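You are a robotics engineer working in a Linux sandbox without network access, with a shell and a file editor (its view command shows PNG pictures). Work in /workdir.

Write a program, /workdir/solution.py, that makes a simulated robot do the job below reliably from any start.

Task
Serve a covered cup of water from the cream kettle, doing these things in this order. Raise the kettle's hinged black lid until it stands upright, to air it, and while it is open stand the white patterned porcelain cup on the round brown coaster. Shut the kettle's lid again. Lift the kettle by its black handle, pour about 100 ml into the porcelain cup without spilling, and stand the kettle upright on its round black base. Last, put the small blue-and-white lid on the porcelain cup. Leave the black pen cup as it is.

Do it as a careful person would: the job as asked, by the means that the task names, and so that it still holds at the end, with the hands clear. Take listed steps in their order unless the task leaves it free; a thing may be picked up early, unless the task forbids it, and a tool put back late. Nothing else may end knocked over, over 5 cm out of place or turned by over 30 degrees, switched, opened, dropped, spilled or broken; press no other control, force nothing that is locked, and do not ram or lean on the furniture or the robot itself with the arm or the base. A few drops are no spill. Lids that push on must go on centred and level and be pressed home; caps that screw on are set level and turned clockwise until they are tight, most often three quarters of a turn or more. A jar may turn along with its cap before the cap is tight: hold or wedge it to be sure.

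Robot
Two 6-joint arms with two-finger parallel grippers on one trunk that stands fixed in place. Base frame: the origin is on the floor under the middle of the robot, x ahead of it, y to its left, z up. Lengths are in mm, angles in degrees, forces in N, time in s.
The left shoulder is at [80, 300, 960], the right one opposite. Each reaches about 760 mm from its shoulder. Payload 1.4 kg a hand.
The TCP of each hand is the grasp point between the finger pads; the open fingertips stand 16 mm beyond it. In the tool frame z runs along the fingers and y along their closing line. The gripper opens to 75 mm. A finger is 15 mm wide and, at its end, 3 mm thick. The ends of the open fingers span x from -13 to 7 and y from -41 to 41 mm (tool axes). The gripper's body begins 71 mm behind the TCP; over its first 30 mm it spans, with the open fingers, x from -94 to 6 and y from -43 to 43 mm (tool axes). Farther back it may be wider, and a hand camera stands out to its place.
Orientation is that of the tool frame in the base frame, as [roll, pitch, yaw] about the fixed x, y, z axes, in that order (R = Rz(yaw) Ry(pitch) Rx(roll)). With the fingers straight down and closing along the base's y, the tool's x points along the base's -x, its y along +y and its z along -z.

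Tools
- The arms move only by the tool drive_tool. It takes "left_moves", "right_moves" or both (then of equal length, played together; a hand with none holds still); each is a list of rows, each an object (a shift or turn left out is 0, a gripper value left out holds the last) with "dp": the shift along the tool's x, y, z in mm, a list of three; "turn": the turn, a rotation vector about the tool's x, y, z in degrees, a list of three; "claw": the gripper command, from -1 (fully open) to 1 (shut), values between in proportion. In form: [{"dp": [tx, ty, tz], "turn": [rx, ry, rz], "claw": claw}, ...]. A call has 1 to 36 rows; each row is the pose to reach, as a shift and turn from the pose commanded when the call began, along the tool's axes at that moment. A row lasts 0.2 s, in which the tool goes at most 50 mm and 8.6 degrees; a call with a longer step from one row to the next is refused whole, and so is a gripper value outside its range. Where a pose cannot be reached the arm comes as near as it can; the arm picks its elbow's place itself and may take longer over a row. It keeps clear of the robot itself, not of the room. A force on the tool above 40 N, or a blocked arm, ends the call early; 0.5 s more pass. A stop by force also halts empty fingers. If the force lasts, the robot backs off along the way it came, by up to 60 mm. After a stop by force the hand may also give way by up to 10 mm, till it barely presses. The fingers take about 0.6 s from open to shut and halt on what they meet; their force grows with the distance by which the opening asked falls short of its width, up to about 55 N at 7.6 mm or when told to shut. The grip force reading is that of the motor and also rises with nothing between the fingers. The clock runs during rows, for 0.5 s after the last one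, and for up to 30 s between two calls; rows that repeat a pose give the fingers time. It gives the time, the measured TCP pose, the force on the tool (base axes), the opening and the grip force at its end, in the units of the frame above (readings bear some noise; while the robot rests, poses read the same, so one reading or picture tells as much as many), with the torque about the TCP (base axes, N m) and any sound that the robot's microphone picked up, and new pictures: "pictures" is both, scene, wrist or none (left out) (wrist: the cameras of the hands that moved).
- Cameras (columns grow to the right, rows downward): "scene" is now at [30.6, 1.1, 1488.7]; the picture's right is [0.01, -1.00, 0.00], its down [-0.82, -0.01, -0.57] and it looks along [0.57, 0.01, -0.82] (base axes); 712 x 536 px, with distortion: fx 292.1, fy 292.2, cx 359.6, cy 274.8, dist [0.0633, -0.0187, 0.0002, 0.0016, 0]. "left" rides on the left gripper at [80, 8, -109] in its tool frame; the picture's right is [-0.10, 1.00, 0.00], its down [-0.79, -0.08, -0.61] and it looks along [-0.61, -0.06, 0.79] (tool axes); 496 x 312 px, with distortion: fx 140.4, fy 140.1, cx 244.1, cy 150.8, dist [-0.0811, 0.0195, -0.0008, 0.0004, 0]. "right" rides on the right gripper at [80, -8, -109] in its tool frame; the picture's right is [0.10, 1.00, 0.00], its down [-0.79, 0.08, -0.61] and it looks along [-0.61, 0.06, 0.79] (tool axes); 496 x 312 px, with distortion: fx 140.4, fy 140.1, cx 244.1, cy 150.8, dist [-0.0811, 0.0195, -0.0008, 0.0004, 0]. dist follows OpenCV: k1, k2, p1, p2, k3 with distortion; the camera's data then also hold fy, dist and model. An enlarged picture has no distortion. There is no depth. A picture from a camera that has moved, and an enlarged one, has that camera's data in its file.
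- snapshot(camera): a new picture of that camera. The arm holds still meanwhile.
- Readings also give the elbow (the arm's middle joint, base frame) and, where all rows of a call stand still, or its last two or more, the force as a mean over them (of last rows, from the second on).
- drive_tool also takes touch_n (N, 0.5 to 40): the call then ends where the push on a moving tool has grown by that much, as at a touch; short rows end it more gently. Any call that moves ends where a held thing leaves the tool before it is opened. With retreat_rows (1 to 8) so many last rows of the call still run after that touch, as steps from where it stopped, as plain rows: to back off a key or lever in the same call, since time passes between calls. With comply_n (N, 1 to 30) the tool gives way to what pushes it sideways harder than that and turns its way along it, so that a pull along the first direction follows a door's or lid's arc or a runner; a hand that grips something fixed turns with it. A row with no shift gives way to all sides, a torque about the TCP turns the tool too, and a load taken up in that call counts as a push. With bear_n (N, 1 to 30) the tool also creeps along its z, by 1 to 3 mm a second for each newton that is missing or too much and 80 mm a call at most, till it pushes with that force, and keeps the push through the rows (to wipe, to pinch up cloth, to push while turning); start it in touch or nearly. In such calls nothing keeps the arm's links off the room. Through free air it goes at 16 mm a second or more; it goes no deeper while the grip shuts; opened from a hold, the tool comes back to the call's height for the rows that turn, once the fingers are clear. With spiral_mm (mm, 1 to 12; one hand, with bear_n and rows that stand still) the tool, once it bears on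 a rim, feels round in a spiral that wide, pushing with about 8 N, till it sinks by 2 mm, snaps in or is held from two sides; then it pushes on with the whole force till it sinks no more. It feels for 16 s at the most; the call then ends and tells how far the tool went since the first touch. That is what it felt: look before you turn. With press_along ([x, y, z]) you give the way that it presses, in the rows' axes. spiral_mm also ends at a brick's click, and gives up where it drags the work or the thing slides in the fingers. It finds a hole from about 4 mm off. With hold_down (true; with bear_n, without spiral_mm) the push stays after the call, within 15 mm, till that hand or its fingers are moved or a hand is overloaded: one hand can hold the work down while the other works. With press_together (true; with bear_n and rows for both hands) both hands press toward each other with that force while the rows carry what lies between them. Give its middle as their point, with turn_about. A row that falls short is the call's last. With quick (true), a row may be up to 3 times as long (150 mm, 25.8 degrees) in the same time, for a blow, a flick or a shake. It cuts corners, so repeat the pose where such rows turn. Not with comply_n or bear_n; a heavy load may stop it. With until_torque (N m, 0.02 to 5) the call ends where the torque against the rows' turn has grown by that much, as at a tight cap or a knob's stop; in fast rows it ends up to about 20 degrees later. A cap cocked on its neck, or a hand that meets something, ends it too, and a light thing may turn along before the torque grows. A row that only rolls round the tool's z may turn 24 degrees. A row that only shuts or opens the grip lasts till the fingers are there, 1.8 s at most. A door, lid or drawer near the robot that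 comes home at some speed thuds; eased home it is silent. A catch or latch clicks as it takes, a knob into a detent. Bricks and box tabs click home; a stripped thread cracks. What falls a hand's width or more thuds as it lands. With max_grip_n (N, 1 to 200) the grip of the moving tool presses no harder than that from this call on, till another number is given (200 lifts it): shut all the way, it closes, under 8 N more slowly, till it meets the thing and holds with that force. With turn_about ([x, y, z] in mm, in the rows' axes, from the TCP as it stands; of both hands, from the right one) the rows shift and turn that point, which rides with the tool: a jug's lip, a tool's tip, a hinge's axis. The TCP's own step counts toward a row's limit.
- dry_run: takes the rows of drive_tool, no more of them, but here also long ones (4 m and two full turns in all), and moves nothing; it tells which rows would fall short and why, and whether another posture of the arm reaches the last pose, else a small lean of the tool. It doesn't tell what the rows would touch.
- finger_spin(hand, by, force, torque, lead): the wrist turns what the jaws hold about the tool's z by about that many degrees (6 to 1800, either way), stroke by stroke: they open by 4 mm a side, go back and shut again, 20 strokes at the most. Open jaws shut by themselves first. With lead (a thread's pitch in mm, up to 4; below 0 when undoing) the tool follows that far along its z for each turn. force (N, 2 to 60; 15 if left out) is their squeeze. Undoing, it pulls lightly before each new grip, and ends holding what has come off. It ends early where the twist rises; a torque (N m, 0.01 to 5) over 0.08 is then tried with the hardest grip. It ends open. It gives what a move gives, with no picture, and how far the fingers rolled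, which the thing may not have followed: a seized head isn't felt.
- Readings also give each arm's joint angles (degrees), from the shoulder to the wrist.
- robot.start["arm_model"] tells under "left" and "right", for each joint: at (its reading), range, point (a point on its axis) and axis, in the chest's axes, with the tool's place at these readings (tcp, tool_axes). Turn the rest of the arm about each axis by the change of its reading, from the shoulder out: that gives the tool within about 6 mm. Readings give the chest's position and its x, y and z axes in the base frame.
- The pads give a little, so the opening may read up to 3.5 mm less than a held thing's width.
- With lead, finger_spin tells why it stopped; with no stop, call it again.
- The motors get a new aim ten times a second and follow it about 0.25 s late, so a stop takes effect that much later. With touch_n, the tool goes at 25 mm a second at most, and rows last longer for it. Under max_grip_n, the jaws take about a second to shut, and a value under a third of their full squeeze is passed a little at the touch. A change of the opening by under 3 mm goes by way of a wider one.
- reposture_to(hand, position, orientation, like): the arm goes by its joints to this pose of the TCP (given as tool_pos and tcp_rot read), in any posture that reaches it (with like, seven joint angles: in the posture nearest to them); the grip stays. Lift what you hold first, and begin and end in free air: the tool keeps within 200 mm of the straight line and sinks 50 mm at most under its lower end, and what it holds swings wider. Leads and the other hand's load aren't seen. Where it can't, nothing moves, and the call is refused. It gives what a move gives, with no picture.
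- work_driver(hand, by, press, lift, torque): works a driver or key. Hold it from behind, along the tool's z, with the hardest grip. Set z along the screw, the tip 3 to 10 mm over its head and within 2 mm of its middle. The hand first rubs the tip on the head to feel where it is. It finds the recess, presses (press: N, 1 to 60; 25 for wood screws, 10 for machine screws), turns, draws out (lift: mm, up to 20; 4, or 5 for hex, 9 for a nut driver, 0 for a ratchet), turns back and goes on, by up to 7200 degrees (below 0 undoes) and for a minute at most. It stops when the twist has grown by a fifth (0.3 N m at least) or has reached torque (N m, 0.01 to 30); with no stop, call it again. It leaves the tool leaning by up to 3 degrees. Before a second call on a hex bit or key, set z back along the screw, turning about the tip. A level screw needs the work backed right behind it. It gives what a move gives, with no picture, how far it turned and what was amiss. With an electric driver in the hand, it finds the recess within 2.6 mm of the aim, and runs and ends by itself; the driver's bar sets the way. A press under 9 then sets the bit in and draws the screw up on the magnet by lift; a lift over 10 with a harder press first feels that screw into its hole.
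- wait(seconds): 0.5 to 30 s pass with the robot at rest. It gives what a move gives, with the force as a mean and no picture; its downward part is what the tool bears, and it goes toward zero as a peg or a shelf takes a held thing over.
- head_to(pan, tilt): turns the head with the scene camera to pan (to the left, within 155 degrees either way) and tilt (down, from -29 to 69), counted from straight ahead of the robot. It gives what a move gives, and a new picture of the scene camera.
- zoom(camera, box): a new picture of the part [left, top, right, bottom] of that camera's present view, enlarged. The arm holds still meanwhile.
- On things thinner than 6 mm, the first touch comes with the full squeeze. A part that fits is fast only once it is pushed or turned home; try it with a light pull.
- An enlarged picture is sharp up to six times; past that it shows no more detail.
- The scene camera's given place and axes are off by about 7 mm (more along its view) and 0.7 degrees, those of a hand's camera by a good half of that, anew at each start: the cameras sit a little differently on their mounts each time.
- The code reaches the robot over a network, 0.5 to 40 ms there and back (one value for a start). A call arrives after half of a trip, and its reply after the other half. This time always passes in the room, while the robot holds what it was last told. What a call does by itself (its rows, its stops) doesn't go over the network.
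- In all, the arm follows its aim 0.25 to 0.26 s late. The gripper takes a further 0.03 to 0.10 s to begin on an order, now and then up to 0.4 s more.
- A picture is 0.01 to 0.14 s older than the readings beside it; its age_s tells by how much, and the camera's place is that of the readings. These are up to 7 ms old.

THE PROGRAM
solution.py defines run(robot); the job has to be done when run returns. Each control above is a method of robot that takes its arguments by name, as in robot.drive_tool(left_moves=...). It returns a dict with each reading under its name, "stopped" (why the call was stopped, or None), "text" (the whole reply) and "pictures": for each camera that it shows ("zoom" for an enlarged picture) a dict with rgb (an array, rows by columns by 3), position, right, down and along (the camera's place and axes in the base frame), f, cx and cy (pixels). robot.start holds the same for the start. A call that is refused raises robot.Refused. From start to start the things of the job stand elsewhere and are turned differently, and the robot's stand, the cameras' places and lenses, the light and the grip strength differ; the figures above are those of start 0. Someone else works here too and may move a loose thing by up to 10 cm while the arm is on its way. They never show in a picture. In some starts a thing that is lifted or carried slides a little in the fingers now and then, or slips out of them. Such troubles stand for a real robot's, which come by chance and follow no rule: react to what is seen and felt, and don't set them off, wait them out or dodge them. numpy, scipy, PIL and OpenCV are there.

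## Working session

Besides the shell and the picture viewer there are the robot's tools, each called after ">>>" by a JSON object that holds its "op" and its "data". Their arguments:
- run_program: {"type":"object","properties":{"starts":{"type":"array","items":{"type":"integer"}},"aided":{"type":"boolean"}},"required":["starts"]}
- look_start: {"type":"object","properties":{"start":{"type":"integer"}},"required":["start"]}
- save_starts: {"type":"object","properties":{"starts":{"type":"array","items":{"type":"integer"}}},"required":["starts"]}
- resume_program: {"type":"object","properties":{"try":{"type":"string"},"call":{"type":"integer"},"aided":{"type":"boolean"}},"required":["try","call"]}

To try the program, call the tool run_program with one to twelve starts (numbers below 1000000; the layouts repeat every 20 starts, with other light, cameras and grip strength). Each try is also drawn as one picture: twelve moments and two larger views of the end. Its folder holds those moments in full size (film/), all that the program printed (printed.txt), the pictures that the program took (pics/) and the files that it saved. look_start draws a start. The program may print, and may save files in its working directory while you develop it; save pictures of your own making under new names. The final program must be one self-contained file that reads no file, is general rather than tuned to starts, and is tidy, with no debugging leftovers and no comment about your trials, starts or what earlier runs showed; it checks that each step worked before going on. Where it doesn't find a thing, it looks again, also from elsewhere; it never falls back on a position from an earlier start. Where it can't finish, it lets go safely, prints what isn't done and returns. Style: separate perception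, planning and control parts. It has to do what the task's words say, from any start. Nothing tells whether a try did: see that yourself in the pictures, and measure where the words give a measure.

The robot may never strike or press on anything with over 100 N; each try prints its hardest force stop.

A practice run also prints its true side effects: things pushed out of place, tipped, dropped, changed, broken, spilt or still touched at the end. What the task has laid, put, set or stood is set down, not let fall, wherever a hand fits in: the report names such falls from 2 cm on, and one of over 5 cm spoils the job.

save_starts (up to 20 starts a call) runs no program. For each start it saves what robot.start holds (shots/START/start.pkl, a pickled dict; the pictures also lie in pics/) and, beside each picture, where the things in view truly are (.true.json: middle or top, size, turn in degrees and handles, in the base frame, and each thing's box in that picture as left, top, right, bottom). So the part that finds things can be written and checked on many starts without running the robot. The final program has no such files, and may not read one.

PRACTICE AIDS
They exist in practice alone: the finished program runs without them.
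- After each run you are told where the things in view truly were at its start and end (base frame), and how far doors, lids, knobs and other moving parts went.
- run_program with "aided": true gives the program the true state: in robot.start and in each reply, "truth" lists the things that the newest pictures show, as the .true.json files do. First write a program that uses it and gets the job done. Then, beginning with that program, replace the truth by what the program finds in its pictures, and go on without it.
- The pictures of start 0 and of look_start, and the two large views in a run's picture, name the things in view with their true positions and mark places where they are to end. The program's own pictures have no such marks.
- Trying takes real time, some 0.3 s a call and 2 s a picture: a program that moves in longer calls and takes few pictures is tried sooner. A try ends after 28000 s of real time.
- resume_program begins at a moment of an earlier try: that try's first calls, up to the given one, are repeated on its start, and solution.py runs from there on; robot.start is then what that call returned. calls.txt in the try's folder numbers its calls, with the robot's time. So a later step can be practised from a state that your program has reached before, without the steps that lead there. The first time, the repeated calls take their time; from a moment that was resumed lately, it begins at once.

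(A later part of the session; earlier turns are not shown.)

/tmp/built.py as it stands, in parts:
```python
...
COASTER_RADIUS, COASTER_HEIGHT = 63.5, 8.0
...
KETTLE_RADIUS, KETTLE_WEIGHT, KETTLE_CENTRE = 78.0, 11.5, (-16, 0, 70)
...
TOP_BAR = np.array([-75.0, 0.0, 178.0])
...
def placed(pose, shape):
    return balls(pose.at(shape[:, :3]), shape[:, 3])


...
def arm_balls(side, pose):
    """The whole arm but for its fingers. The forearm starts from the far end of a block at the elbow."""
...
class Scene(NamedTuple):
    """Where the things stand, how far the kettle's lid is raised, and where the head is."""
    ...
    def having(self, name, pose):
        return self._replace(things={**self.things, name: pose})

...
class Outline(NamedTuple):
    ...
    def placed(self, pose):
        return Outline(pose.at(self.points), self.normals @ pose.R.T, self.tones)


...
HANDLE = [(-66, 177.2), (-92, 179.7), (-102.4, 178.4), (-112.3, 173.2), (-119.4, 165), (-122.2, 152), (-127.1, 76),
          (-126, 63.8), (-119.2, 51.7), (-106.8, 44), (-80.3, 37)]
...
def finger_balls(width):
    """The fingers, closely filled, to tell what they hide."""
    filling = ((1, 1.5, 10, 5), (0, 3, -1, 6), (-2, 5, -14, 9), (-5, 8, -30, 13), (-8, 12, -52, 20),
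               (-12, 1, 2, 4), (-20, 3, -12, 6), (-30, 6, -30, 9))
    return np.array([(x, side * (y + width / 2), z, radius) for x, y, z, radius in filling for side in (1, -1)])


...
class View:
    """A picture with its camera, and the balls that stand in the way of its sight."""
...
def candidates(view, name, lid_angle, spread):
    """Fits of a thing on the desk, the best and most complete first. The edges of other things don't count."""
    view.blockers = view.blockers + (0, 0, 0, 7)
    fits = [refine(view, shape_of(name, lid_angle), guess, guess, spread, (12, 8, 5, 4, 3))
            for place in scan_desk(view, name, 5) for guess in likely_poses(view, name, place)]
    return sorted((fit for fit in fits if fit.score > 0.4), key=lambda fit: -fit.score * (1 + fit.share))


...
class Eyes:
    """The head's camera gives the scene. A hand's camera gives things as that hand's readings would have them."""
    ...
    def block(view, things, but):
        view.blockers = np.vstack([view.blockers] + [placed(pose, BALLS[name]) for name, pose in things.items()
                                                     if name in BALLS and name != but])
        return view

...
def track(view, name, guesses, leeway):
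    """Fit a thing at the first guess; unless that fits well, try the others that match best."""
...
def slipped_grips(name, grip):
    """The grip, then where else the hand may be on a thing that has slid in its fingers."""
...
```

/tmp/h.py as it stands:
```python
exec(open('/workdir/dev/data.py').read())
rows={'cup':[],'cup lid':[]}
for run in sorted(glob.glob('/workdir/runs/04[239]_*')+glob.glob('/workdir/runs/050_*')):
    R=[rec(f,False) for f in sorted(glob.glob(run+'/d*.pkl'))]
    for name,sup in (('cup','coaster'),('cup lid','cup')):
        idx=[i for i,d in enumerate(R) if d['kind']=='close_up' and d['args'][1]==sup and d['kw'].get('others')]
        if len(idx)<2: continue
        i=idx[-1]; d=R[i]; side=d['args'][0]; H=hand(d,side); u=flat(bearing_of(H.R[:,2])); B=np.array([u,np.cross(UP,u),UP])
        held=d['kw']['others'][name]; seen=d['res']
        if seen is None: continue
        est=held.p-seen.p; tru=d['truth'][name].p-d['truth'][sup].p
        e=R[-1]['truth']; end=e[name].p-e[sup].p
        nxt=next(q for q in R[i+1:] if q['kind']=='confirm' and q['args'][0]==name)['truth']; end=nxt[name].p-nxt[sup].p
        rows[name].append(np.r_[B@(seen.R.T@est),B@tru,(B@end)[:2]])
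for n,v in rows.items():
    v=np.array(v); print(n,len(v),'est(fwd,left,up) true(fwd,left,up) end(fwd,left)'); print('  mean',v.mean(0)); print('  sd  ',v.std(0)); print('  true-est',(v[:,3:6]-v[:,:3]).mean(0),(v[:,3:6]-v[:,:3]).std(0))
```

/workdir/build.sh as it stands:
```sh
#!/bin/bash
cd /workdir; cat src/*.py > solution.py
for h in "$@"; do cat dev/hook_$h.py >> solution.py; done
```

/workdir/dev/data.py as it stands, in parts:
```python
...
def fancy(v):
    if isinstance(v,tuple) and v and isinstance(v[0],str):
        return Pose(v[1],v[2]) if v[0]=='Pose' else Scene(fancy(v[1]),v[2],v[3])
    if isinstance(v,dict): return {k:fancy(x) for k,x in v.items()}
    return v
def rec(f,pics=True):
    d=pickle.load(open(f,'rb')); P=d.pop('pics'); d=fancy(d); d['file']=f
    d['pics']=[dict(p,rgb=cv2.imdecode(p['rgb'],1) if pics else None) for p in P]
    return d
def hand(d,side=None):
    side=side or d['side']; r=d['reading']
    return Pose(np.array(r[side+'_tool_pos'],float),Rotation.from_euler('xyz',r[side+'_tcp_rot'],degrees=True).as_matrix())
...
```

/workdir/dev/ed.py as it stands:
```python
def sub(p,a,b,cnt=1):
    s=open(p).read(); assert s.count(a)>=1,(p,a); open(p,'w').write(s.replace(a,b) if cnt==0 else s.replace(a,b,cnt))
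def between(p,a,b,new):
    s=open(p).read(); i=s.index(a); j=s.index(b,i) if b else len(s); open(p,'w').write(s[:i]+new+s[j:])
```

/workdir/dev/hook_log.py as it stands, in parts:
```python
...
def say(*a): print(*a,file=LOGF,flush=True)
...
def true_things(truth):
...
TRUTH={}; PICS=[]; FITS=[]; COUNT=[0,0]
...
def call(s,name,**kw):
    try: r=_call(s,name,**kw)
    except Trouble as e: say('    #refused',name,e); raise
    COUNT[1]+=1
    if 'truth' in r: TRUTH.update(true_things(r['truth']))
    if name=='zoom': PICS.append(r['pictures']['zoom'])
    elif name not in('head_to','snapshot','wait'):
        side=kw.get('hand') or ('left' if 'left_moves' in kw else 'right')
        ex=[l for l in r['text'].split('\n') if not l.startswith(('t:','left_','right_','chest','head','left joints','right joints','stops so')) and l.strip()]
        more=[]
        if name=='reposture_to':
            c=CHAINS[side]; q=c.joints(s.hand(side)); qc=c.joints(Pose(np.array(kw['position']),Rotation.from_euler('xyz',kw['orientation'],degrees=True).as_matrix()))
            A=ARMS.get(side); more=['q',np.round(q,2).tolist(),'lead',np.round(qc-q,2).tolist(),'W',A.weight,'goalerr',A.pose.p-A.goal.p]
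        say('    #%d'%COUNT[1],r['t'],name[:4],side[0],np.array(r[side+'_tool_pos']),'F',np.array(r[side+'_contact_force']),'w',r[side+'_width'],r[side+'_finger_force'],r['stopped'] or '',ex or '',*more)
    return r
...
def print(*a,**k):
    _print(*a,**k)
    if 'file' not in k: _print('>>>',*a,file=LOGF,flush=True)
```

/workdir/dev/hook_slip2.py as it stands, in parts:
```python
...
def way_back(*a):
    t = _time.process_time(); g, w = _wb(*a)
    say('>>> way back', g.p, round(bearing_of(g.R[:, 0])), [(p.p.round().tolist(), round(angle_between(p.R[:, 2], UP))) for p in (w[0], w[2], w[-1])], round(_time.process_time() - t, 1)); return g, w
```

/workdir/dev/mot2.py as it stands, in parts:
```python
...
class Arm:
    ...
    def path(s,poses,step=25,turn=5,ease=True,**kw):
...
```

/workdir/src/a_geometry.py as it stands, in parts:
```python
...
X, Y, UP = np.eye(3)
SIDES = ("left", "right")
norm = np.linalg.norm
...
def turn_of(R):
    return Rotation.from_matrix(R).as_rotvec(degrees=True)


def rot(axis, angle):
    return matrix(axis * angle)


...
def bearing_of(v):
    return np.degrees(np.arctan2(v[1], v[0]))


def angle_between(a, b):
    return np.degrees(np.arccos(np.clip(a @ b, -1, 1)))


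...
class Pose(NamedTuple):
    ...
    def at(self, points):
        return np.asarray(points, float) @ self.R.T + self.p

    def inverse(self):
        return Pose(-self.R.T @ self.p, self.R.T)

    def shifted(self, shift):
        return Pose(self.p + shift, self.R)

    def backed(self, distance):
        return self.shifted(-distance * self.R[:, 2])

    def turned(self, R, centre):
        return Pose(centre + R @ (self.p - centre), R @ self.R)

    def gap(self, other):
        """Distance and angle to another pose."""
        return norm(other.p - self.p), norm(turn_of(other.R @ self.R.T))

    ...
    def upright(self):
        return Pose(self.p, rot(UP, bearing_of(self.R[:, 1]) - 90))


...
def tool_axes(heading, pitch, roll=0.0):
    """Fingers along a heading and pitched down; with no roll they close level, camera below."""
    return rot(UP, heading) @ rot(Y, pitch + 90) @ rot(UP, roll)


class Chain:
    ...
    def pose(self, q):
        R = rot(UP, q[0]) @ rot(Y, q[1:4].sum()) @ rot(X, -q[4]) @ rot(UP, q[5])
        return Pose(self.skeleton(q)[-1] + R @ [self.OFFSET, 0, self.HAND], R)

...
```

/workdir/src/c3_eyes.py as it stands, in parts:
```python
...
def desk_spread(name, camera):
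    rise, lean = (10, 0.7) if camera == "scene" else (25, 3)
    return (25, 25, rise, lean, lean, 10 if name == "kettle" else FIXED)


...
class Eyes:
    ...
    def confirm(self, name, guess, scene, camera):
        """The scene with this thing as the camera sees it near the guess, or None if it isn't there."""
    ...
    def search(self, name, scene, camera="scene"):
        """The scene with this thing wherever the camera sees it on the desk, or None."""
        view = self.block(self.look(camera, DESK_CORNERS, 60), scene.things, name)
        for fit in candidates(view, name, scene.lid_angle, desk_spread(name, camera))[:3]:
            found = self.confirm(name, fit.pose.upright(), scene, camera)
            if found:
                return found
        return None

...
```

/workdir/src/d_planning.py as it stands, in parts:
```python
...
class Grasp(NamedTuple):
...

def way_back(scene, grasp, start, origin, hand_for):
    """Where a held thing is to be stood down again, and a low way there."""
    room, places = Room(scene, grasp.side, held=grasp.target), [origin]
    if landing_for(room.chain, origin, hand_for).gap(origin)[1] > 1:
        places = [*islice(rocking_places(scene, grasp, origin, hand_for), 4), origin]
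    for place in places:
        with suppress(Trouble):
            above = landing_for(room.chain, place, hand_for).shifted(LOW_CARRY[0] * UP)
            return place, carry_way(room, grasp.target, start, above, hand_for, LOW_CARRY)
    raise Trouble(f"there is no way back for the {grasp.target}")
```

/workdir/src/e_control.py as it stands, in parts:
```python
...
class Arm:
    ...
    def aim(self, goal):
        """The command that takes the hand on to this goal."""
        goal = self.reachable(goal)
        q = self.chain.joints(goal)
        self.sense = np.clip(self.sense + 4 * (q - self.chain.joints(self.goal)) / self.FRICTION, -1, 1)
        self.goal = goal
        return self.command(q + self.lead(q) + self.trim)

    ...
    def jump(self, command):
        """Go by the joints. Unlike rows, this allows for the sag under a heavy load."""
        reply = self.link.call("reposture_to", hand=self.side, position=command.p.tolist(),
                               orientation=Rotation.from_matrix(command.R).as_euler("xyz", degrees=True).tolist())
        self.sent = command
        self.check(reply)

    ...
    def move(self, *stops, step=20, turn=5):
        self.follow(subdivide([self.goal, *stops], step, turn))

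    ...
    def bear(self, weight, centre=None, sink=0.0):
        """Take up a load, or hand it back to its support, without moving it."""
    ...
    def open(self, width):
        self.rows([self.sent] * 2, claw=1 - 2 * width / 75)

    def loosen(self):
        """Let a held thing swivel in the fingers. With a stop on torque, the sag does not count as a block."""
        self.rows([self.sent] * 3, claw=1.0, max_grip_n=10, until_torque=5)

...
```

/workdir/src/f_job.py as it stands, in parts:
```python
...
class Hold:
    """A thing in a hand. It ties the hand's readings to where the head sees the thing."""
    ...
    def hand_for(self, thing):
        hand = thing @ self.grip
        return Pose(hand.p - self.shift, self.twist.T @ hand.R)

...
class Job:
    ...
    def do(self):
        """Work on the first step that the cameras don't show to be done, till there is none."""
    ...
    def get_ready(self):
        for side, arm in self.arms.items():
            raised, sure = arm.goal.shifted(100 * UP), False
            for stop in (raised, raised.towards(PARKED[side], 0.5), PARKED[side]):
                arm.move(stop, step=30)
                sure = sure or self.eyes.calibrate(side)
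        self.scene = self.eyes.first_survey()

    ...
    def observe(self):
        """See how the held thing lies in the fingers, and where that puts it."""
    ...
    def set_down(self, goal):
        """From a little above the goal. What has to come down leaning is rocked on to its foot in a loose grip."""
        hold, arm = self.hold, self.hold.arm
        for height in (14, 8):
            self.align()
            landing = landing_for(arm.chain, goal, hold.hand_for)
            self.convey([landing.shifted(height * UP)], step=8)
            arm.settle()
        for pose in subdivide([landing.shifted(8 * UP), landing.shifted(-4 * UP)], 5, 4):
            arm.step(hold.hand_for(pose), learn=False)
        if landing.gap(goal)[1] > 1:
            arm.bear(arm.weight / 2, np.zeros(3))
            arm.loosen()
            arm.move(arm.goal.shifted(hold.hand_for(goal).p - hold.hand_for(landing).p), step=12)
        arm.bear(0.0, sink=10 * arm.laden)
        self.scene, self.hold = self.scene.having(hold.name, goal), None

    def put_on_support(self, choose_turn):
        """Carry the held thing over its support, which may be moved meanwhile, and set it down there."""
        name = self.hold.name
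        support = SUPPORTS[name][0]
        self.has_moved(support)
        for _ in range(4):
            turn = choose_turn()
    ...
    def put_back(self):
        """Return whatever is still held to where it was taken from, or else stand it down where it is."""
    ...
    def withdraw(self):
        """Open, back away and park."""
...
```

View /workdir/runs/057_start322/film.png

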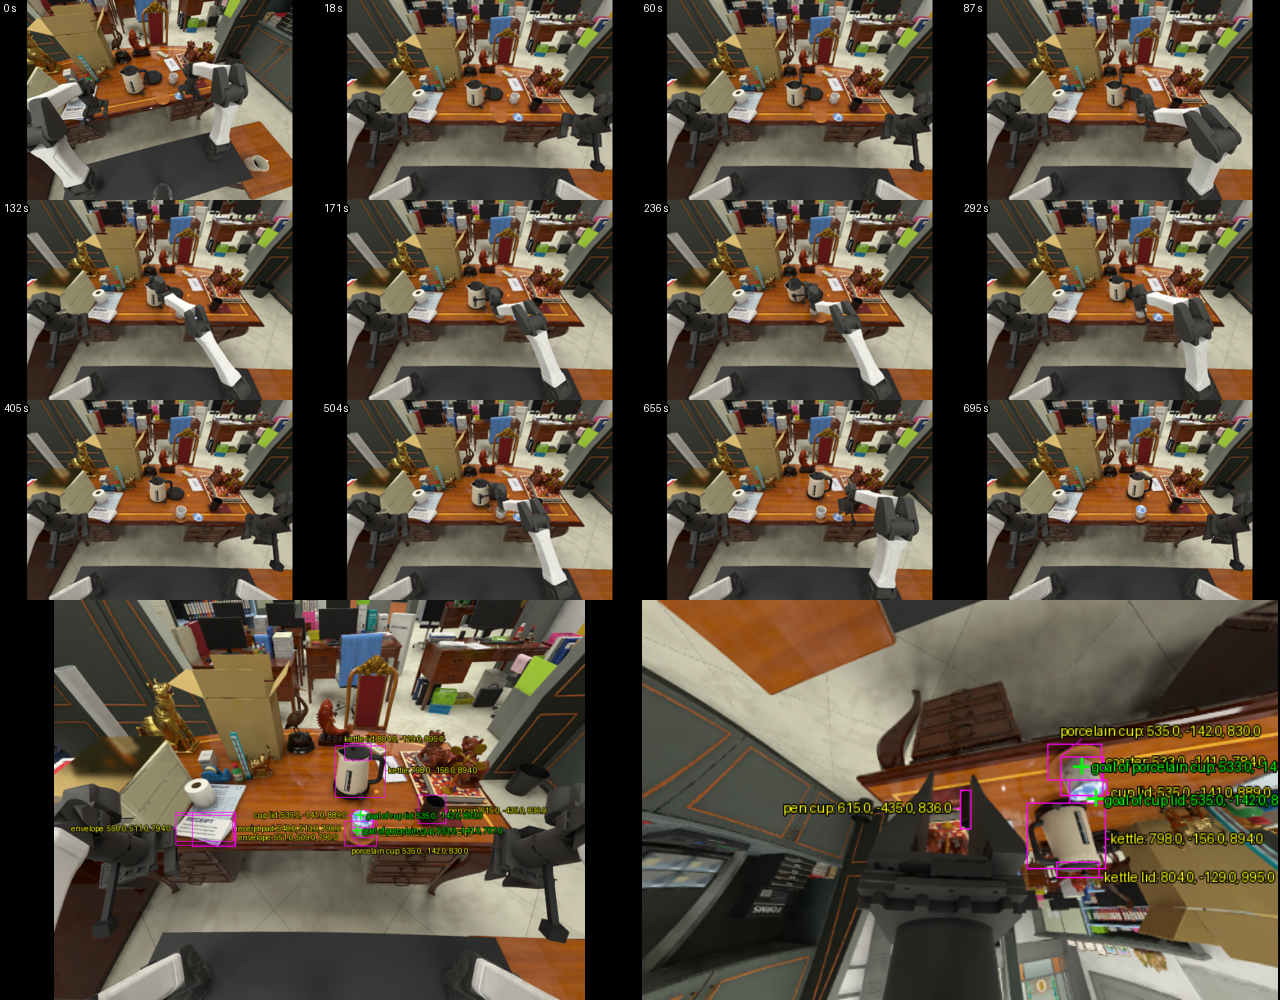

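```bash
cd /workdir; cat dev/data.py; grep -n "^HANDLE" -A3 src/*.py; grep -h "has been moved" runs/*/printed.txt | sort | uniq -c; grep -n -A32 "^def lock_on" src/c2_fitting.py
```

```text
import sys,glob,pickle
sys.path.insert(0,'/workdir')
import numpy as np,cv2
_src=''.join(open(f).read() for f in sorted(glob.glob('/workdir/src/*.py')))
open('/tmp/built.py','w').write(_src)
exec(compile(_src,'/tmp/built.py','exec'))
np.set_printoptions(precision=1,suppress=True,linewidth=200)
def fancy(v):
    if isinstance(v,tuple) and v and isinstance(v[0],str):
        return Pose(v[1],v[2]) if v[0]=='Pose' else Scene(fancy(v[1]),v[2],v[3])
    if isinstance(v,dict): return {k:fancy(x) for k,x in v.items()}
    return v
def rec(f,pics=True):
    d=pickle.load(open(f,'rb')); P=d.pop('pics'); d=fancy(d); d['file']=f
    d['pics']=[dict(p,rgb=cv2.imdecode(p['rgb'],1) if pics else None) for p in P]
    return d
def hand(d,side=None):
    side=side or d['side']; r=d['reading']
    return Pose(np.array(r[side+'_tool_pos'],float),Rotation.from_euler('xyz',r[side+'_tcp_rot'],degrees=True).as_matrix())
def sheet(ims,cols,w,out='/workdir/pics/m.png',labels=None):
    ims=[cv2.resize(i,(w,int(i.shape[0]*w/i.shape[1])),interpolation=cv2.INTER_AREA) for i in ims]
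    rows=[ims[i:i+cols] for i in range(0,len(ims),cols)]; hs=[min(int(w*1.2),max(i.shape[0] for i in r)) for r in rows]
    W=np.zeros((sum(hs),cols*w,3),np.uint8); y=0; k=0
    for r,h in zip(rows,hs):
        for c,i in enumerate(r):
            if i.shape[0]>h: i=cv2.resize(i,(int(i.shape[1]*h/i.shape[0]),h),interpolation=cv2.INTER_AREA)
            W[y:y+i.shape[0],c*w:c*w+i.shape[1]]=i
            if labels: cv2.putText(W,labels[k],(c*w+3,y+13),0,.45,(0,255,0),1)
            k+=1
        y+=h
    cv2.imwrite(out,W[:,:,::-1])
def overlay(view,outline,scale=2,reach=None,crop=True):
    im=cv2.resize(view.rgb.astype(np.uint8),None,fx=scale,fy=scale,interpolation=cv2.INTER_CUBIC)
    if not len(outline.points): return im
    uv=(view.project(outline.points)+.5)*scale-.5
    for (u,v),t in zip(uv,outline.tones): cv2.circle(im,(int(u*16),int(v*16)),20,[(255,0,0),(0,255,0),(0,0,255),(0,255,0)][t],-1,cv2.LINE_AA,4)
    if crop:
        lo=np.maximum(uv.min(0)-50,0).astype(int); hi=(uv.max(0)+50).astype(int); im=im[lo[1]:hi[1],lo[0]:hi[0]]
    return im
import json
def pic(f):
    p=json.load(open(f[:-4]+'.json')); p['rgb']=cv2.imread(f)[:,:,::-1].copy(); return p
src/c1_outlines.py:68:HANDLE = [(-66, 177.2), (-92, 179.7), (-102.4, 178.4), (-112.3, 173.2), (-119.4, 165), (-122.2, 152), (-127.1, 76),
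src/c1_outlines.py-69-          (-126, 63.8), (-119.2, 51.7), (-106.8, 44), (-80.3, 37)]
src/c1_outlines.py-70-GAUGE = [(68, 33.7), (88, 33.7), (88, 144.7), (68, 144.7), (68, 33.7)]  # bearing and height on the body
src/c1_outlines.py-71-PROFILES = {
      7 While trying to put the lid on the cup: the cup lid has been moved.
      3 While trying to stand the cup on the coaster: the cup has been moved.
137:def lock_on(view, shape, guess, leeway, spread):
138-    """The best fit of a shape that lies up to leeway across the sight from where it is guessed."""
139-    outline = in_sight(view, shape, guess)
140-    if len(outline.points) < 12:
141-        return Fit(0.0, guess, 0.0)
142-    sight = unit(outline.points.mean(0) - view.eye)
143-    across = unit(np.cross(sight, view.axes[1]))
144-    marks = np.linspace(-leeway, leeway, 2 * int(leeway / 3) + 1)
145-    shifts = np.array(list(product(marks, marks))) @ [across, np.cross(sight, across)]
146-    if spread[2] < spread[0] / 3:
147-        shifts -= shifts[:, 2:] * sight / sight[2]
148-    scores = match(view, outline, shifts, 3.5)
149-    reaches = ((20, 14) if leeway > 30 else ()) + (10, 7, 4, 2.5, 2)
150-    fits = [refine(view, shape, guess.shifted(shifts[k]), guess, spread, reaches) for k in peaks(scores, shifts, 3, 9)]
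151-    return max(fits, key=lambda fit: fit.score)
152-
153-
154-def fit_fingers(view, hand, width):
155-    """Where the picture has the hand that carries its camera."""
156-    def shape(eye):
157-        return fingers_outline(eye, width)
158-
159-    shifts = np.array(list(product(np.arange(-14, 15, 2.0), repeat=3)))
160-    scores = match(view, in_sight(view, shape, hand), shifts, 1.5)
161-    fits = [refine(view, shape, hand.shifted(shifts[k]), hand, (8, 8, 8, FIXED, FIXED, FIXED), (2.5, 2, 1.5, 1.5))
162-            for k in peaks(scores, shifts, 4, 4)]
163-    return max(fits, key=lambda fit: fit.score)
164-
165-
166-def scan_desk(view, name, count):
167-    """The places on the desk where a thing's outline matches best."""
168-    marks = np.arange(-50, 50, 5.0)
169-    shifts = np.array(list(product(marks, marks, [0])))
```

```bash
cd /workdir; cat > dev/sliptrack.py <<'EOF'
exec(open('/workdir/dev/data.py').read())
import time
def grips2(grip):
    shifts = [np.array([x, grip.p[1], z]) - grip.p for x, z in [(-78, 178)] + HANDLE[1:6]]
    return [grip] + [grip.turned(rot(Y, nod) @ rot(UP, swing), grip.p).shifted(shift)
                     for shift, nod, swing in product(shifts, range(-70, 21, 10), range(-45, 46, 15))]
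for f,side in (('runs/057_start322/d065_follow.pkl','right'),('runs/057_start322/d067_follow.pkl','right'),('runs/057_start322/d069_follow.pkl','right'),('runs/056_start311/d001_follow.pkl','right'),('runs/034_start17/d056_follow.pkl','left')):
    d=rec('/workdir/'+f); K=d['truth']['kettle']; H=hand(d,side); g0=fancy(d['args'][1][0]); sc=d['args'][2]
    tg=K.inverse()@H
    nom=Pose(TOP_BAR,tool_axes(-88,0,90)); og=g0.inverse()@H
    print(f,'true grip',tg.p,'rot',turn_of(tg.R@og.R.T),'old',og.p,'tilt',turn_of(K.upright().R.T@K.R))
    view=View(d['pics'][0],d['shifts']['scene'])
    view.blockers=np.vstack([np.vstack([placed(hand(d,s),finger_balls(d['reading'][s+'_width'])),arm_balls(s,hand(d,s))]) for s in SIDES]); Eyes.block(view,sc.things,'kettle')
    grip=Pose(np.array([-75.,0,178]),og.R)
    for name,gs in (('old',slipped_grips('kettle',grip)),('new',grips2(grip))):
        t=time.time(); fit=track(view,'kettle',[g0@grip@g.inverse() for g in gs],18)
        print('   ',name,len(gs),'%.2f/%.2f'%(fit.score,fit.share),'err',fit.pose.p-K.p,turn_of(fit.pose.R@K.R.T),'%.1fs'%(time.time()-t))
EOF
python dev/sliptrack.py; sed -n 172,205p runs/057_start322/log.txt | grep follow | cut -c1-170
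```

```text
runs/057_start322/d065_follow.pkl true grip [-80.7  -1.3 188.5] rot [20.2 -5.7 -2.6] old [-70.6  13.5 199.1] tilt [ 0.1 14.2  0. ]
d066 194.9 follow kettle 0.33/0.64 err [-55.4 -24.5  -9.3] [-3.6 16.8 -3.2] moved [ -5.2 -30.7 -11.2] [-2.9  8.1  2.5] tilt 23.7 IGNORED 1.8s 
d067 202.6 follow kettle 0.31/0.82 err [-22.3 -16.5  -2.1] [-3.4 16.7 -3.9] moved [ 23.5 -15.6  -9.6] [-2.1  8.   3. ] tilt 20.9 IGNORED 1.7s 
d068 209.8 follow kettle 0.31/0.76 err [-29.5 -18.9  14.5] [-5.1 14.2  6.5] moved [ 18.8 -21.4  10.4] [-5.8 10.9 12.4] tilt 16.1 IGNORED 1.7s 
d069 218.4 follow kettle 0.25/0.63 err [-34.5  -9.6  11.3] [ 4.6 16.  -4.2] moved [ 16.6 -10.8  12.8] [-3.4  1.3  1.2] tilt 2.3 IGNORED 1.8s 
d070 225.0 follow kettle 0.31/0.64 err [-52.5 -30.  -19.3] [-4.1 14.9 -2.4] moved [ -2.  -31.4 -16.1] [-3.9  9.9  3.8] tilt 10.5 IGNORED 1.6s 
d071 229.1 follow kettle 0.32/0.63 err [-53.6 -30.2 -19.8] [-4.2 15.2 -2.2] moved [ -3.2 -31.9 -15.3] [-3.6  9.9  3.8] tilt 10.4 IGNORED 1.6s Traceback (most recent call last):
  File "/workdir/dev/sliptrack.py", line 13, in <module>
    view.blockers=np.vstack([np.vstack([placed(hand(d,s),finger_balls(d['reading'][s+'_width'])),arm_balls(s,hand(d,s))]) for s in SIDES]); Eyes.block(view,sc.things,'kettle')
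                                                                                                                                                            ^^^^^^^^^
AttributeError: 'tuple' object has no attribute 'things'
```

```bash
cd /workdir; cat > /tmp/e4.py <<'EOF'
exec(open('/workdir/dev/ed.py').read())
A,P,C,J='src/a_geometry.py','src/d_planning.py','src/e_control.py','src/f_job.py'
sub(J,'''        if landing.gap(goal)[1] > 1:
            arm.bear(arm.weight / 2, np.zeros(3))
            arm.loosen()
            arm.move(arm.goal.shifted(hold.hand_for(goal).p - hold.hand_for(landing).p), step=12)
        arm.bear(0.0, sink=10 * arm.laden)
        self.scene, self.hold = self.scene.having(hold.name, goal), None
''','''        self.scene, self.hold = self.scene.having(hold.name, goal), None
        if landing.gap(goal)[1] > 1:
            arm.bear(arm.weight / 2, np.zeros(3))
            with suppress(Trouble):
                arm.loosen()
            arm.move(arm.goal.shifted(hold.hand_for(goal).p - hold.hand_for(landing).p), step=12)
        arm.bear(0.0, sink=10 * arm.laden)
''')
EOF
python /tmp/e4.py
cat > dev/hook_resume.py <<'EOF'

# dev: picks up at a moment at which a hand holds a slipped kettle
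CASES = {11: ('right', (710, 70), (615, -435)), 17: ('left', (661, 220), (565, -285)), 4: ('left', (710, 270), (615, -235))}
def run(robot):
    w0 = robot.start
    r = dict(robot.head_to(pan=0, tilt=48)); pics = dict(r['pictures']); T = true_things(r['truth'])
    for side in SIDES: pics.update(robot.snapshot(camera=side)['pictures'])
    r['pictures'] = pics
    class R:
        start = r; Refused = robot.Refused
        def __getattr__(s, n): return getattr(robot, n)
    job = Job(R()); TRUTH.update(T)
    side, o, pen = min(CASES.values(), key=lambda c: norm(T['kettle'].p[:2] - c[1]))
    say(side, o, w0.get(side + '_width'), w0.get(side + '_finger_force'), T['kettle'].p)
    things = {n: T[n] for n in ('cup', 'cup lid', 'coaster', 'base') if n in T}
    things['pen cup'] = Pose(np.array([*pen, 780.])); job.origin = Pose(np.array([*o, 780.]), rot(UP, 90))
    things['kettle'] = job.origin
    job.scene = Scene(things, 0.0, np.array(pics['scene']['position'], float)); job.aired = True
    arm = job.arms[side]; grip = Pose(TOP_BAR, tool_axes(-88, 0, 90)).backed(2 / 3 - 1.5)
    job.grasp = Grasp(side, grip, -85 * UP, 'kettle')
    job.hold = Hold(arm, 'kettle', grip); job.hold.width = 24
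    arm.weight, arm.centre = KETTLE_WEIGHT, grip.inverse().at(KETTLE_CENTRE)
    arm.goal = arm.goal.shifted(-10 * UP); arm.sent = arm.aim(arm.goal)
    job.hold.shift = np.array([0, 0, -10.])
    with suppress(Trouble): job.observe()
    say('>>> grip', job.hold.grip.p, turn_of(job.hold.grip.R @ grip.R.T), 'shift', job.hold.shift)
    _wb = way_back
    def wb(*a):
        t = _time.process_time(); g, w = _wb(*a); say('>>> way back', g.p, bearing_of(g.R[:, 0]), [(p.p.round().tolist(), round(angle_between(p.R[:, 2], UP))) for p in (w[0], w[2], w[-1])], _time.process_time() - t); return g, w
    globals()['way_back'] = wb
    job.put_back(); job.withdraw()
    k = true_things(robot.head_to(pan=0, tilt=48)['truth'])['kettle']; say('>>> stands', k.p, turn_of(k.R))
    job.do()
EOF
python - <<'EOF'
import sys; sys.path.insert(0,'/workdir')
from truth import things
for s in (17,4):
    t=things(s); print(s,t['kettle']['centre'],t['pen cup']['centre'])
EOF
./build.sh log resume; grep -n "^15[4-9] " runs/034_start17/calls.txt runs/042_start24/calls.txt runs/054_start311/calls.txt | cut -d: -f1,3 | sed 's/runs.//; s/calls.txt//'; grep "#15[5-8] " runs/042_start24/log.txt | cut -c1-90
```

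```text
17 [660.0, 189.0, 878.0] [565.0, -285.0, 836.0]
4 [660.0, 139.0, 878.0] [565.0, -335.0, 836.0]
034_start17/:154 168.6 s reposture_to
034_start17/:155 169.4 s reposture_to
034_start17/:156 170.2 s reposture_to
034_start17/:157 170.9 s reposture_to
034_start17/:158 171.7 s reposture_to
034_start17/:159 172.7 s wait
042_start24/:154 164.0 s reposture_to
042_start24/:155 164.8 s reposture_to
042_start24/:156 165.5 s reposture_to
042_start24/:157 166.3 s reposture_to
042_start24/:158 167.3 s wait
042_start24/:159 167.3 s zoom
054_start311/:154 161.7 s reposture_to
054_start311/:155 162.4 s reposture_to
054_start311/:156 163.4 s wait
054_start311/:157 164.4 s wait
054_start311/:158 164.5 s zoom
054_start311/:159 167.0 s wait
    #155 164.8 repo r [628.   76.6 996.1] F [ 12.    8.7 -16.8] w 24.1 55.3   q [38.33, 52
    #156 165.5 repo r [ 622.    76.2 1009.3] F [  6.9   5.5 -15.1] w 31.8 6.4   q [38.52, 
    #157 166.3 repo r [ 619.3   72.7 1011.2] F [ 5.6  1.3 -8.1] w 25.8 54.9   q [38.58, 50
```

>>> {"op": "resume_program", "data": {"try": "054_start311", "call": 155, "aided": true}}

```text
start 311: the program ran to its end; ended at 204 s after 46 calls; force stops 0; side effects: none; picture: runs/058_start311/film.png
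truly, at the start (base frame, mm): kettle lid middle [711.0, 67.0, 979.0], turned to -0.0 degrees (shut 0.0, open 82.0); porcelain cup middle [676.0, -264.0, 823.0], turned -173.0 degrees; coaster middle [539.0, -68.0, 784.0], turned 97.0 degrees; kettle middle [710.0, 39.0, 878.0], turned -90.0 degrees; kettle base top [800.0, -110.0, 797.0], turned 90.0 degrees; cup lid middle [550.0, -194.0, 796.0], turned 86.0 degrees; pen cup middle [615.0, -435.0, 836.0], turned -90.0 degrees; receipt pad middle [548.0, 513.0, 798.0], turned -98.0 degrees; envelope middle [550.0, 511.0, 794.0], turned -105.0 degrees; envelope middle [551.0, 509.0, 790.0], turned -110.0 degrees; notebook middle [615.0, -485.0, 783.0], turned -90.0 degrees; kettle switch middle [613.0, 15.0, 802.0], turned to -0.0 degrees (shut 0.0, open 14.0); paper stack middle [684.0, 515.0, 784.0], turned -93.0 degrees; tissue roll middle [705.0, 562.0, 839.0], turned -90.0 degrees; brass windmill middle [735.0, -550.0, 921.0], turned -125.0 degrees; windmill rotor middle [722.0, -541.0, 1011.0], turned to 0.0 degrees (shut 0.0, open 360.0)
truly, at the end (base frame, mm): kettle lid middle [702.0, 74.0, 979.0], turned to -0.0 degrees (shut 0.0, open 82.0); porcelain cup middle [543.0, -65.0, 830.0], turned -150.0 degrees; coaster middle [539.0, -68.0, 784.0], turned 97.0 degrees; kettle middle [702.0, 46.0, 878.0], turned -89.0 degrees; kettle base top [800.0, -110.0, 797.0], turned 90.0 degrees; cup lid middle [550.0, -194.0, 796.0], turned 86.0 degrees; receipt pad middle [548.0, 513.0, 798.0], turned -98.0 degrees; envelope middle [550.0, 511.0, 794.0], turned -105.0 degrees; envelope middle [551.0, 509.0, 790.0], turned -110.0 degrees; pen cup middle [615.0, -435.0, 836.0], turned -90.0 degrees
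truly, parts that move: kettle lid turns from 0 (shut) to 82 (open) degrees: -0 at the start, -0 to 82 on the way, -0 at the end; kettle switch turns from 0 (shut) to 14 (open) degrees: -0 at the start, -0 to -0 on the way, 0 at the end; windmill rotor turns from 0 (shut) to 360 (open) degrees: 0 at the start, 0 to 0 on the way, 0 at the end; right shallow desk drawer slides from 0 (shut) to 360 (open) mm: 0 at the start, 0 to 0 on the way, 0 at the end; right top desk drawer slides from 0 (shut) to 360 (open) mm: 0 at the start, 0 to 0 on the way, 0 at the end; wide desk drawer slides from 0 (shut) to 320 (open) mm: 0 at the start, 0 to 0 on the way, 0 at the end
Stopped, because the left arm does not reach. Not done: raise the kettle's lid; stand the cup on the coaster; shut the kettle's lid; pour the water; stand the kettle on its base; put the lid on the cup.
```

```bash
cd /workdir; sed 's/ q \[.*lead \[.*\] W/ W/' runs/058_start311/log.txt | cut -c1-170 | head -48; python - <<'EOF'
exec(open('/workdir/dev/ed.py').read())
sub('src/f_job.py','''                arm.move(stop, step=30)
''','''                with suppress(Trouble):
                    arm.move(stop, step=30)
''')
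sub('dev/hook_resume.py',"4: ('left', (710, 270), (615, -235))","4: ('right', (660, 170), (565, -335))")
sub('dev/hook_resume.py',"side, o, pen = min(CASES.values(), key=lambda c: norm(T['kettle'].p[:2] - c[1]))","side, o, pen = min((c for c in CASES.values() if w0[c[0] + '_width'] < 40), key=lambda c: norm(T['kettle'].p[:2] - c[1]))")
EOF
./build.sh log resume
```

```text
right (710, 70) 32.9 5.1 [722.6   9.  818.7]
d001 164.5 follow kettle 0.67/0.64 err [12.2 -7.  -1. ] [-0.9  0.7 -0.6] moved [  9.3 -55.8  -4.3] [-7.7 22.1 10.3] tilt 25.6  2.1s 
>>> grip [-87.5  -2.4 164.2] [  7.7 -22.1 -10.3] shift [  0.   0. -10.]
d002 167.7 follow kettle 0.79/0.63 err [10.6 -5.9  1.9] [ 0.  -0.6  0.1] moved [-1.3  0.7  3.3] [-1.6 -0.6 -0.1] tilt 25.4  0.1s 
>>> way back [710.  70. 780.] 90.0 [([733.0, 3.0, 821.0], 25), ([728.0, 20.0, 828.0], 22), ([710.0, 72.0, 816.0], 12)] 0.5505767169999998
    #5 169.1 repo r [ 722.1   -9.8 1017.6] F [ 10.6   5.1 -16.1] w 28.3 52.3   W 11.5 goalerr [ 0.3 -0.3 -6.6]
    #6 169.9 repo r [ 720.9   -0.5 1027.1] F [-16.3  -9.5 -10. ] w 28.3 51.9   W 11.5 goalerr [-0.5  0.9  7.4]
    #7 170.7 repo r [ 720.3    6.9 1007.4] F [ -6.   -3.6 -12. ] w 28.3 52.4   W 11.5 goalerr [-0.4  0.4 -7.1]
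    #8 171.4 repo r [ 718.8   15.  1008.1] F [ -5.4  -2.7 -12.5] w 28.3 51.9   W 11.5 goalerr [-0.8  0.6 -0.6]
d003 172.4 follow kettle 0.75/0.64 err [ 9.9 -6.2  2.3] [-0.1 -0.6  0.1] moved [-1.2  3.1  0.8] [-0.3 -0.2  0.5] tilt 14.3  0.2s 
    #11 173.4 repo r [719.5  20.1 999.3] F [-15.2  -9.5 -11.7] w 28.3 51.6   W 11.5 goalerr [ 0.2  0.4 -2.4]
    #12 174.1 repo r [719.3  20.4 999.7] F [-11.2  -7.2 -10.6] w 28.3 52.0   W 11.5 goalerr [ 0.   0.7 -2. ]
d004 175.1 follow kettle 0.80/0.62 err [ 9.9 -6.   1.6] [-0.1 -0.6  0.3] moved [ 0.3 -0.1 -0.4] [-0.1  0.   0. ] tilt 11.8  0.2s 
    #15 176.1 repo r [ 719.4   20.2 1000.3] F [-4.8 -2.9 -8.1] w 28.3 52.1   W 11.5 goalerr [0.3 0.4 4.3]
    #16 176.8 repo r [718.6  19.5 993. ] F [ 8.5  5.2 -9.5] w 28.3 52.1   W 11.5 goalerr [-0.5 -0.3 -3. ]
d005 177.8 follow kettle 0.79/0.62 err [10.4 -6.1  1.5] [-0.1 -0.6  0.4] moved [0.8 0.4 0.1] [-0. -0. -0.] tilt 12.8  0.2s 
    #19 178.8 repo r [719.2  19.9 994.1] F [ 10.8   6.8 -10. ] w 28.3 52.3   W 11.5 goalerr [0.8 0.4 4.1]
    #20 179.5 repo r [718.4  20.3 985.9] F [-7.6 -4.5 -9.5] w 28.3 52.3   W 11.5 goalerr [-0.   0.8 -4.1]
    #21 180.3 repo r [717.3  19.8 985.7] F [ 14.5   9.2 -12.2] w 28.3 52.2   W 11.5 goalerr [-1.1  0.3 -4.3]
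    #22 181.0 repo r [718.1  19.9 985.7] F [ -2.5  -2.4 -19. ] w 28.3 51.9   W 11.5 goalerr [-0.3  0.4 -4.3]
    #23 181.7 repo r [718.3  19.5 988.8] F [  0.4  -0.1 -16.9] w 28.3 51.9   W 11.5 goalerr [-0.1 -0.  -1.2]
    #24 182.5 repo r [718.9  20.4 994.7] F [-2.6 -0.8 -8.1] w 28.3 52.0   W 11.5 goalerr [0.5 0.9 8.7]
    #25 183.2 repo r [718.   20.1 986.3] F [ 0.7  0.5 -8.2] w 28.3 52.3   W 11.5 goalerr [-0.4  0.6  4.3]
    #26 183.9 repo r [718.2  20.9 981.5] F [-11.4  -6.7  -7.6] w 28.3 52.4   W 11.5 goalerr [-0.2  1.4  3.5]
    #27 184.7 repo r [717.8  20.8 979.6] F [-1.9 -1.6 -3.9] w 28.3 51.8   W 8.625 goalerr [-0.6  1.3  1.6]
    #28 185.4 repo r [717.4  21.3 978.1] F [-3.8 -2.8 -1.7] w 28.3 51.7   W 5.75 goalerr [-1.   1.8  0.1]
    #29 186.6 driv r [717.7  20.1 978. ] F [-2.4 -1.5 -4. ] w 28.6 11.9  
    #30 187.3 repo r [719.   11.7 974.7] F [ 3.9  2.4 -5.5] w 28.8 12.6   W 5.75 goalerr [ 0.6 29.9 27.5]
    #31 188.1 repo r [718.3   8.6 972.9] F [ 9.7  7.7 -6.1] w 28.8 12.6   W 5.75 goalerr [-0.1 26.8 25.7]
    #32 188.8 repo r [717.3   4.4 969.9] F [ 8.8  7.7 -7.9] w 28.8 12.8   W 5.75 goalerr [-1.1 22.6 22.7]
    #33 189.6 repo r [716.9  -0.9 965.4] F [ 7.6  5.1 -6. ] w 29.0 13.9   W 5.75 goalerr [-1.5 17.3 18.2]
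    #34 190.8 repo r [716.8  -6.8 960.2] F [ 7.1  4.8 -7.5] w 28.8 8.9   W 5.75 goalerr [-1.6 11.4 13. ]
    #35 191.6 repo r [717.8 -12.  954.7] F [-1.   1.5 -5.1] w 28.8 8.1   W 5.75 goalerr [-0.6  6.2  7.5]
    #36 192.3 repo r [717.7 -12.2 954.4] F [ 6.3  3.9 -8. ] w 28.8 8.2   W 5.75 goalerr [-0.7  6.   7.2]
    #37 193.0 repo r [717.6 -16.2 947.2] F [-4.5 -1.8  0.1] w 28.3 6.2   W 2.875 goalerr [-0.8  2.   5. ]
    #38 193.8 repo r [717.4 -15.9 946.2] F [ 0.  -0.5  2.1] w 28.3 6.1   W 0.0 goalerr [-1.   2.3  9. ]
    #39 194.5 repo r [717.1 -14.8 946.6] F [ 0.   0.3 -0.1] w 28.3 6.7   W 0.0 goalerr [-0.3  1.1  0.4]
    #40 195.6 driv r [717.2 -15.  946.4] F [ 1.1  0.8 -0.4] w 46.3 0.1  
    #41 197.8 driv r [633.8  -3.3 955.1] F [ 5.8  3.2 -1.9] w 46.3 0.0  
    #42 203.3 driv r [ 239.6 -390.  1030.1] F [ 1.9 -0.2  2.1] w 46.3 0.0  
>>> stands [702.   77.  779.9] [-0.3 -0.1 90.7]
>>> Stopped, because the left arm does not reach. Not done: raise the kettle's lid; stand the cup on the coaster; shut the kettle's lid; pour the water; stand the kettle 
```

>>> {"op": "resume_program", "data": {"try": "054_start311", "call": 155, "aided": true}}

```text
start 311: the program ran to its end; ended at 327 s after 200 calls; force stops 0; side effects: none; picture: runs/059_start311/film.png
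truly, at the start (base frame, mm): kettle lid middle [711.0, 67.0, 979.0], turned to -0.0 degrees (shut 0.0, open 82.0); porcelain cup middle [676.0, -264.0, 823.0], turned -173.0 degrees; coaster middle [539.0, -68.0, 784.0], turned 97.0 degrees; kettle middle [710.0, 39.0, 878.0], turned -90.0 degrees; kettle base top [800.0, -110.0, 797.0], turned 90.0 degrees; cup lid middle [550.0, -194.0, 796.0], turned 86.0 degrees; pen cup middle [615.0, -435.0, 836.0], turned -90.0 degrees; receipt pad middle [548.0, 513.0, 798.0], turned -98.0 degrees; envelope middle [550.0, 511.0, 794.0], turned -105.0 degrees; envelope middle [551.0, 509.0, 790.0], turned -110.0 degrees; notebook middle [615.0, -485.0, 783.0], turned -90.0 degrees; kettle switch middle [613.0, 15.0, 802.0], turned to -0.0 degrees (shut 0.0, open 14.0); paper stack middle [684.0, 515.0, 784.0], turned -93.0 degrees; tissue roll middle [705.0, 562.0, 839.0], turned -90.0 degrees; brass windmill middle [735.0, -550.0, 921.0], turned -125.0 degrees; windmill rotor middle [722.0, -541.0, 1011.0], turned to 0.0 degrees (shut 0.0, open 360.0)
truly, at the end (base frame, mm): kettle lid middle [703.0, 75.0, 979.0], turned to -0.0 degrees (shut 0.0, open 82.0); porcelain cup middle [543.0, -65.0, 830.0], turned -150.0 degrees; coaster middle [539.0, -68.0, 784.0], turned 97.0 degrees; kettle middle [703.0, 47.0, 878.0], turned -89.0 degrees; kettle base top [800.0, -110.0, 797.0], turned 90.0 degrees; cup lid middle [550.0, -194.0, 796.0], turned 86.0 degrees; receipt pad middle [548.0, 513.0, 798.0], turned -98.0 degrees; envelope middle [550.0, 511.0, 794.0], turned -105.0 degrees; envelope middle [551.0, 509.0, 790.0], turned -110.0 degrees; pen cup middle [615.0, -435.0, 836.0], turned -90.0 degrees
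truly, parts that move: kettle lid turns from 0 (shut) to 82 (open) degrees: -0 at the start, -0 to -0 on the way, -0 at the end; kettle switch turns from 0 (shut) to 14 (open) degrees: -0 at the start, -0 to -0 on the way, 0 at the end; windmill rotor turns from 0 (shut) to 360 (open) degrees: 0 at the start, 0 to 0 on the way, 0 at the end; wide desk drawer slides from 0 (shut) to 320 (open) mm: 0 at the start, 0 to 0 on the way, 0 at the end; top plastic drawer slides from 0 (shut) to 220 (open) mm: 0 at the start, 0 to 0 on the way, 0 at the end
While trying to stand the cup on the coaster: the coaster is not to be seen.
While trying to stand the cup on the coaster: the coaster is not to be seen.
While trying to stand the cup on the coaster: the coaster is not to be seen.
While trying to stand the cup on the coaster: the coaster is not to be seen.
While trying to stand the cup on the coaster: the coaster is not to be seen.
While trying to stand the cup on the coaster: the coaster is not to be seen.
Stopped, because 6 tries to stand the cup on the coaster failed. Not done: stand the cup on the coaster; pour the water; stand the kettle on its base; put the lid on the cup.
```

```bash
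cd /workdir; grep -E "confirm|>>>" runs/059_start311/log.txt | sed -n 3,22p | cut -c1-150; sed -n '/^def scan_desk/,/^def best_lid/p' src/c2_fitting.py
```

```text
>>> stands [703.   78.  779.9] [-0.3 -0.1 90.7]
d010 208.9 confirm kettle scene 0.76/1.00 at [713.4  72.2 781. ] lid 0 err [10.4 -5.8  1.1] [-0.1 -0.4  0.6] 0.3s 
d011 208.9 confirm cup scene 0.89/1.00 at [551.6 -72.2 791.2] err [ 8.6 -7.2  3.7] 0.1s 
d012 208.9 confirm cup lid scene 0.97/1.00 at [ 558.5 -200.3  782. ] err [ 8.5 -6.3  2. ] 0.1s 
d013 208.9 confirm coaster scene 0.47/1.00 at [947.7 341.5 778. ] NO err [408.7 409.5  -2. ] 0.1s 
d014 208.9 confirm coaster scene 0.46/1.00 at [ 861.1 -613.7  785.5] NO err [ 322.1 -545.7    5.5] 0.1s 
d015 208.9 confirm coaster scene 0.48/1.00 at [835.6 341.6 776.7] NO err [296.6 409.6  -3.3] 0.1s 
d016 208.9 confirm base scene 0.76/0.81 at [ 808.9 -116.4  785.2] err [ 8.9 -6.4  5.2] 0.1s 
d017 208.9 confirm pen cup scene 0.66/1.00 at [ 632.1 -446.   775.2] err [ 17.1 -11.   -4.8] 0.1s 
d018 208.9 confirm kettle scene 0.76/1.00 at [713.4  72.1 778.9] lid 0 err [10.4 -5.8 -1. ] [-0.1 -0.4  0.6] 0.3s 
d019 208.9 confirm cup scene 0.89/1.00 at [551.2 -72.1 789.8] err [ 8.2 -7.1  2.3] 0.1s 
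d020 208.9 confirm cup lid scene 0.98/1.00 at [ 557.2 -199.9  781.8] err [ 7.2 -5.9  1.8] 0.1s 
d021 208.9 confirm coaster scene 0.52/1.00 at [961.5 316.4 778.9] NO err [422.5 384.4  -1.1] 0.1s 
d022 208.9 confirm coaster scene 0.43/1.00 at [ 857.8 -611.2  786.1] NO err [ 318.8 -543.2    6.1] 0.1s 
d023 208.9 confirm coaster scene 0.45/1.00 at [ 630.2 -639.2  781.2] NO err [  91.2 -571.2    1.2] 0.1s 
d024 208.9 confirm base scene 0.76/0.81 at [ 808.4 -116.3  783.6] err [ 8.4 -6.3  3.6] 0.1s 
d025 208.9 confirm pen cup scene 0.66/1.00 at [ 633.5 -447.3  771.8] err [ 18.5 -12.3  -8.2] 0.1s 
d026 224.3 confirm coaster left 0.52/1.00 at [ 843.3 -679.   770.7] NO err [ 304.3 -611.    -9.3] 0.0s 
d027 224.3 confirm coaster left 0.51/1.00 at [ 844.2 -650.9  782.1] NO err [ 305.2 -582.9    2.1] 0.0s 
d028 224.3 confirm coaster left 0.40/1.00 at [ 937.9 -670.4  773.8] NO err [ 398.9 -602.4   -6.2] 0.1s 
def scan_desk(view, name, count):
    """The places on the desk where a thing's outline matches best."""
    marks = np.arange(-50, 50, 5.0)
    shifts = np.array(list(product(marks, marks, [0])))
    places, scores = [], []
    for x, y in product(range(330, 950, 100), range(-650, 651, 100)):
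        cell = np.array([x, y, DESK])
        outline = round_outline(view.eye - cell, name).placed(Pose(cell))
        if view.frames(cell):
            places.append(cell + shifts)
            scores.append(match(view, outline, shifts, 4))
    places, scores = np.vstack(places), np.concatenate(scores)
    return places[peaks(scores, places, count, 30)]


def likely_poses(view, name, place):
    """A thing's poses at this place. The kettle gets several, since its dark gauge can pass for its handle."""
    if name != "kettle":
        return [Pose(place)]
    bearings = np.arange(0, 360, 6)
    poses = [Pose(place, rot(UP, bearing)) for bearing in bearings]
    scores = np.concatenate([match(view, in_sight(view, shape_of(name), pose), np.zeros((1, 3)), 4) for pose in poses])
    return [poses[k] for k in peaks(scores, flat(bearings), 5, sin(15))]


def candidates(view, name, lid_angle, spread):
    """Fits of a thing on the desk, the best and most complete first. The edges of other things don't count."""
    view.blockers = view.blockers + (0, 0, 0, 7)
    fits = [refine(view, shape_of(name, lid_angle), guess, guess, spread, (12, 8, 5, 4, 3))
            for place in scan_desk(view, name, 5) for guess in likely_poses(view, name, place)]
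    return sorted((fit for fit in fits if fit.score > 0.4), key=lambda fit: -fit.score * (1 + fit.share))


def best_lid_angle(view, kettle):
```

```bash
cd /workdir; python - <<'EOF'
exec(open('/workdir/dev/ed.py').read())
sub('src/c3_eyes.py','''        for fit in candidates(view, name, scene.lid_angle, desk_spread(name, camera))[:3]:
            found = self.confirm(name, fit.pose.upright(), scene, camera)
''','''        guesses = [fit.pose.upright() for fit in candidates(view, name, scene.lid_angle, desk_spread(name, camera))[:3]]
        if name == "coaster" and "cup" in scene.things:
            guesses.append(scene.things["cup"].shifted(-COASTER_HEIGHT * UP))
        for guess in guesses:
            found = self.confirm(name, guess, scene, camera)
''')
EOF
./build.sh log resume
```

```text
(no output)
```

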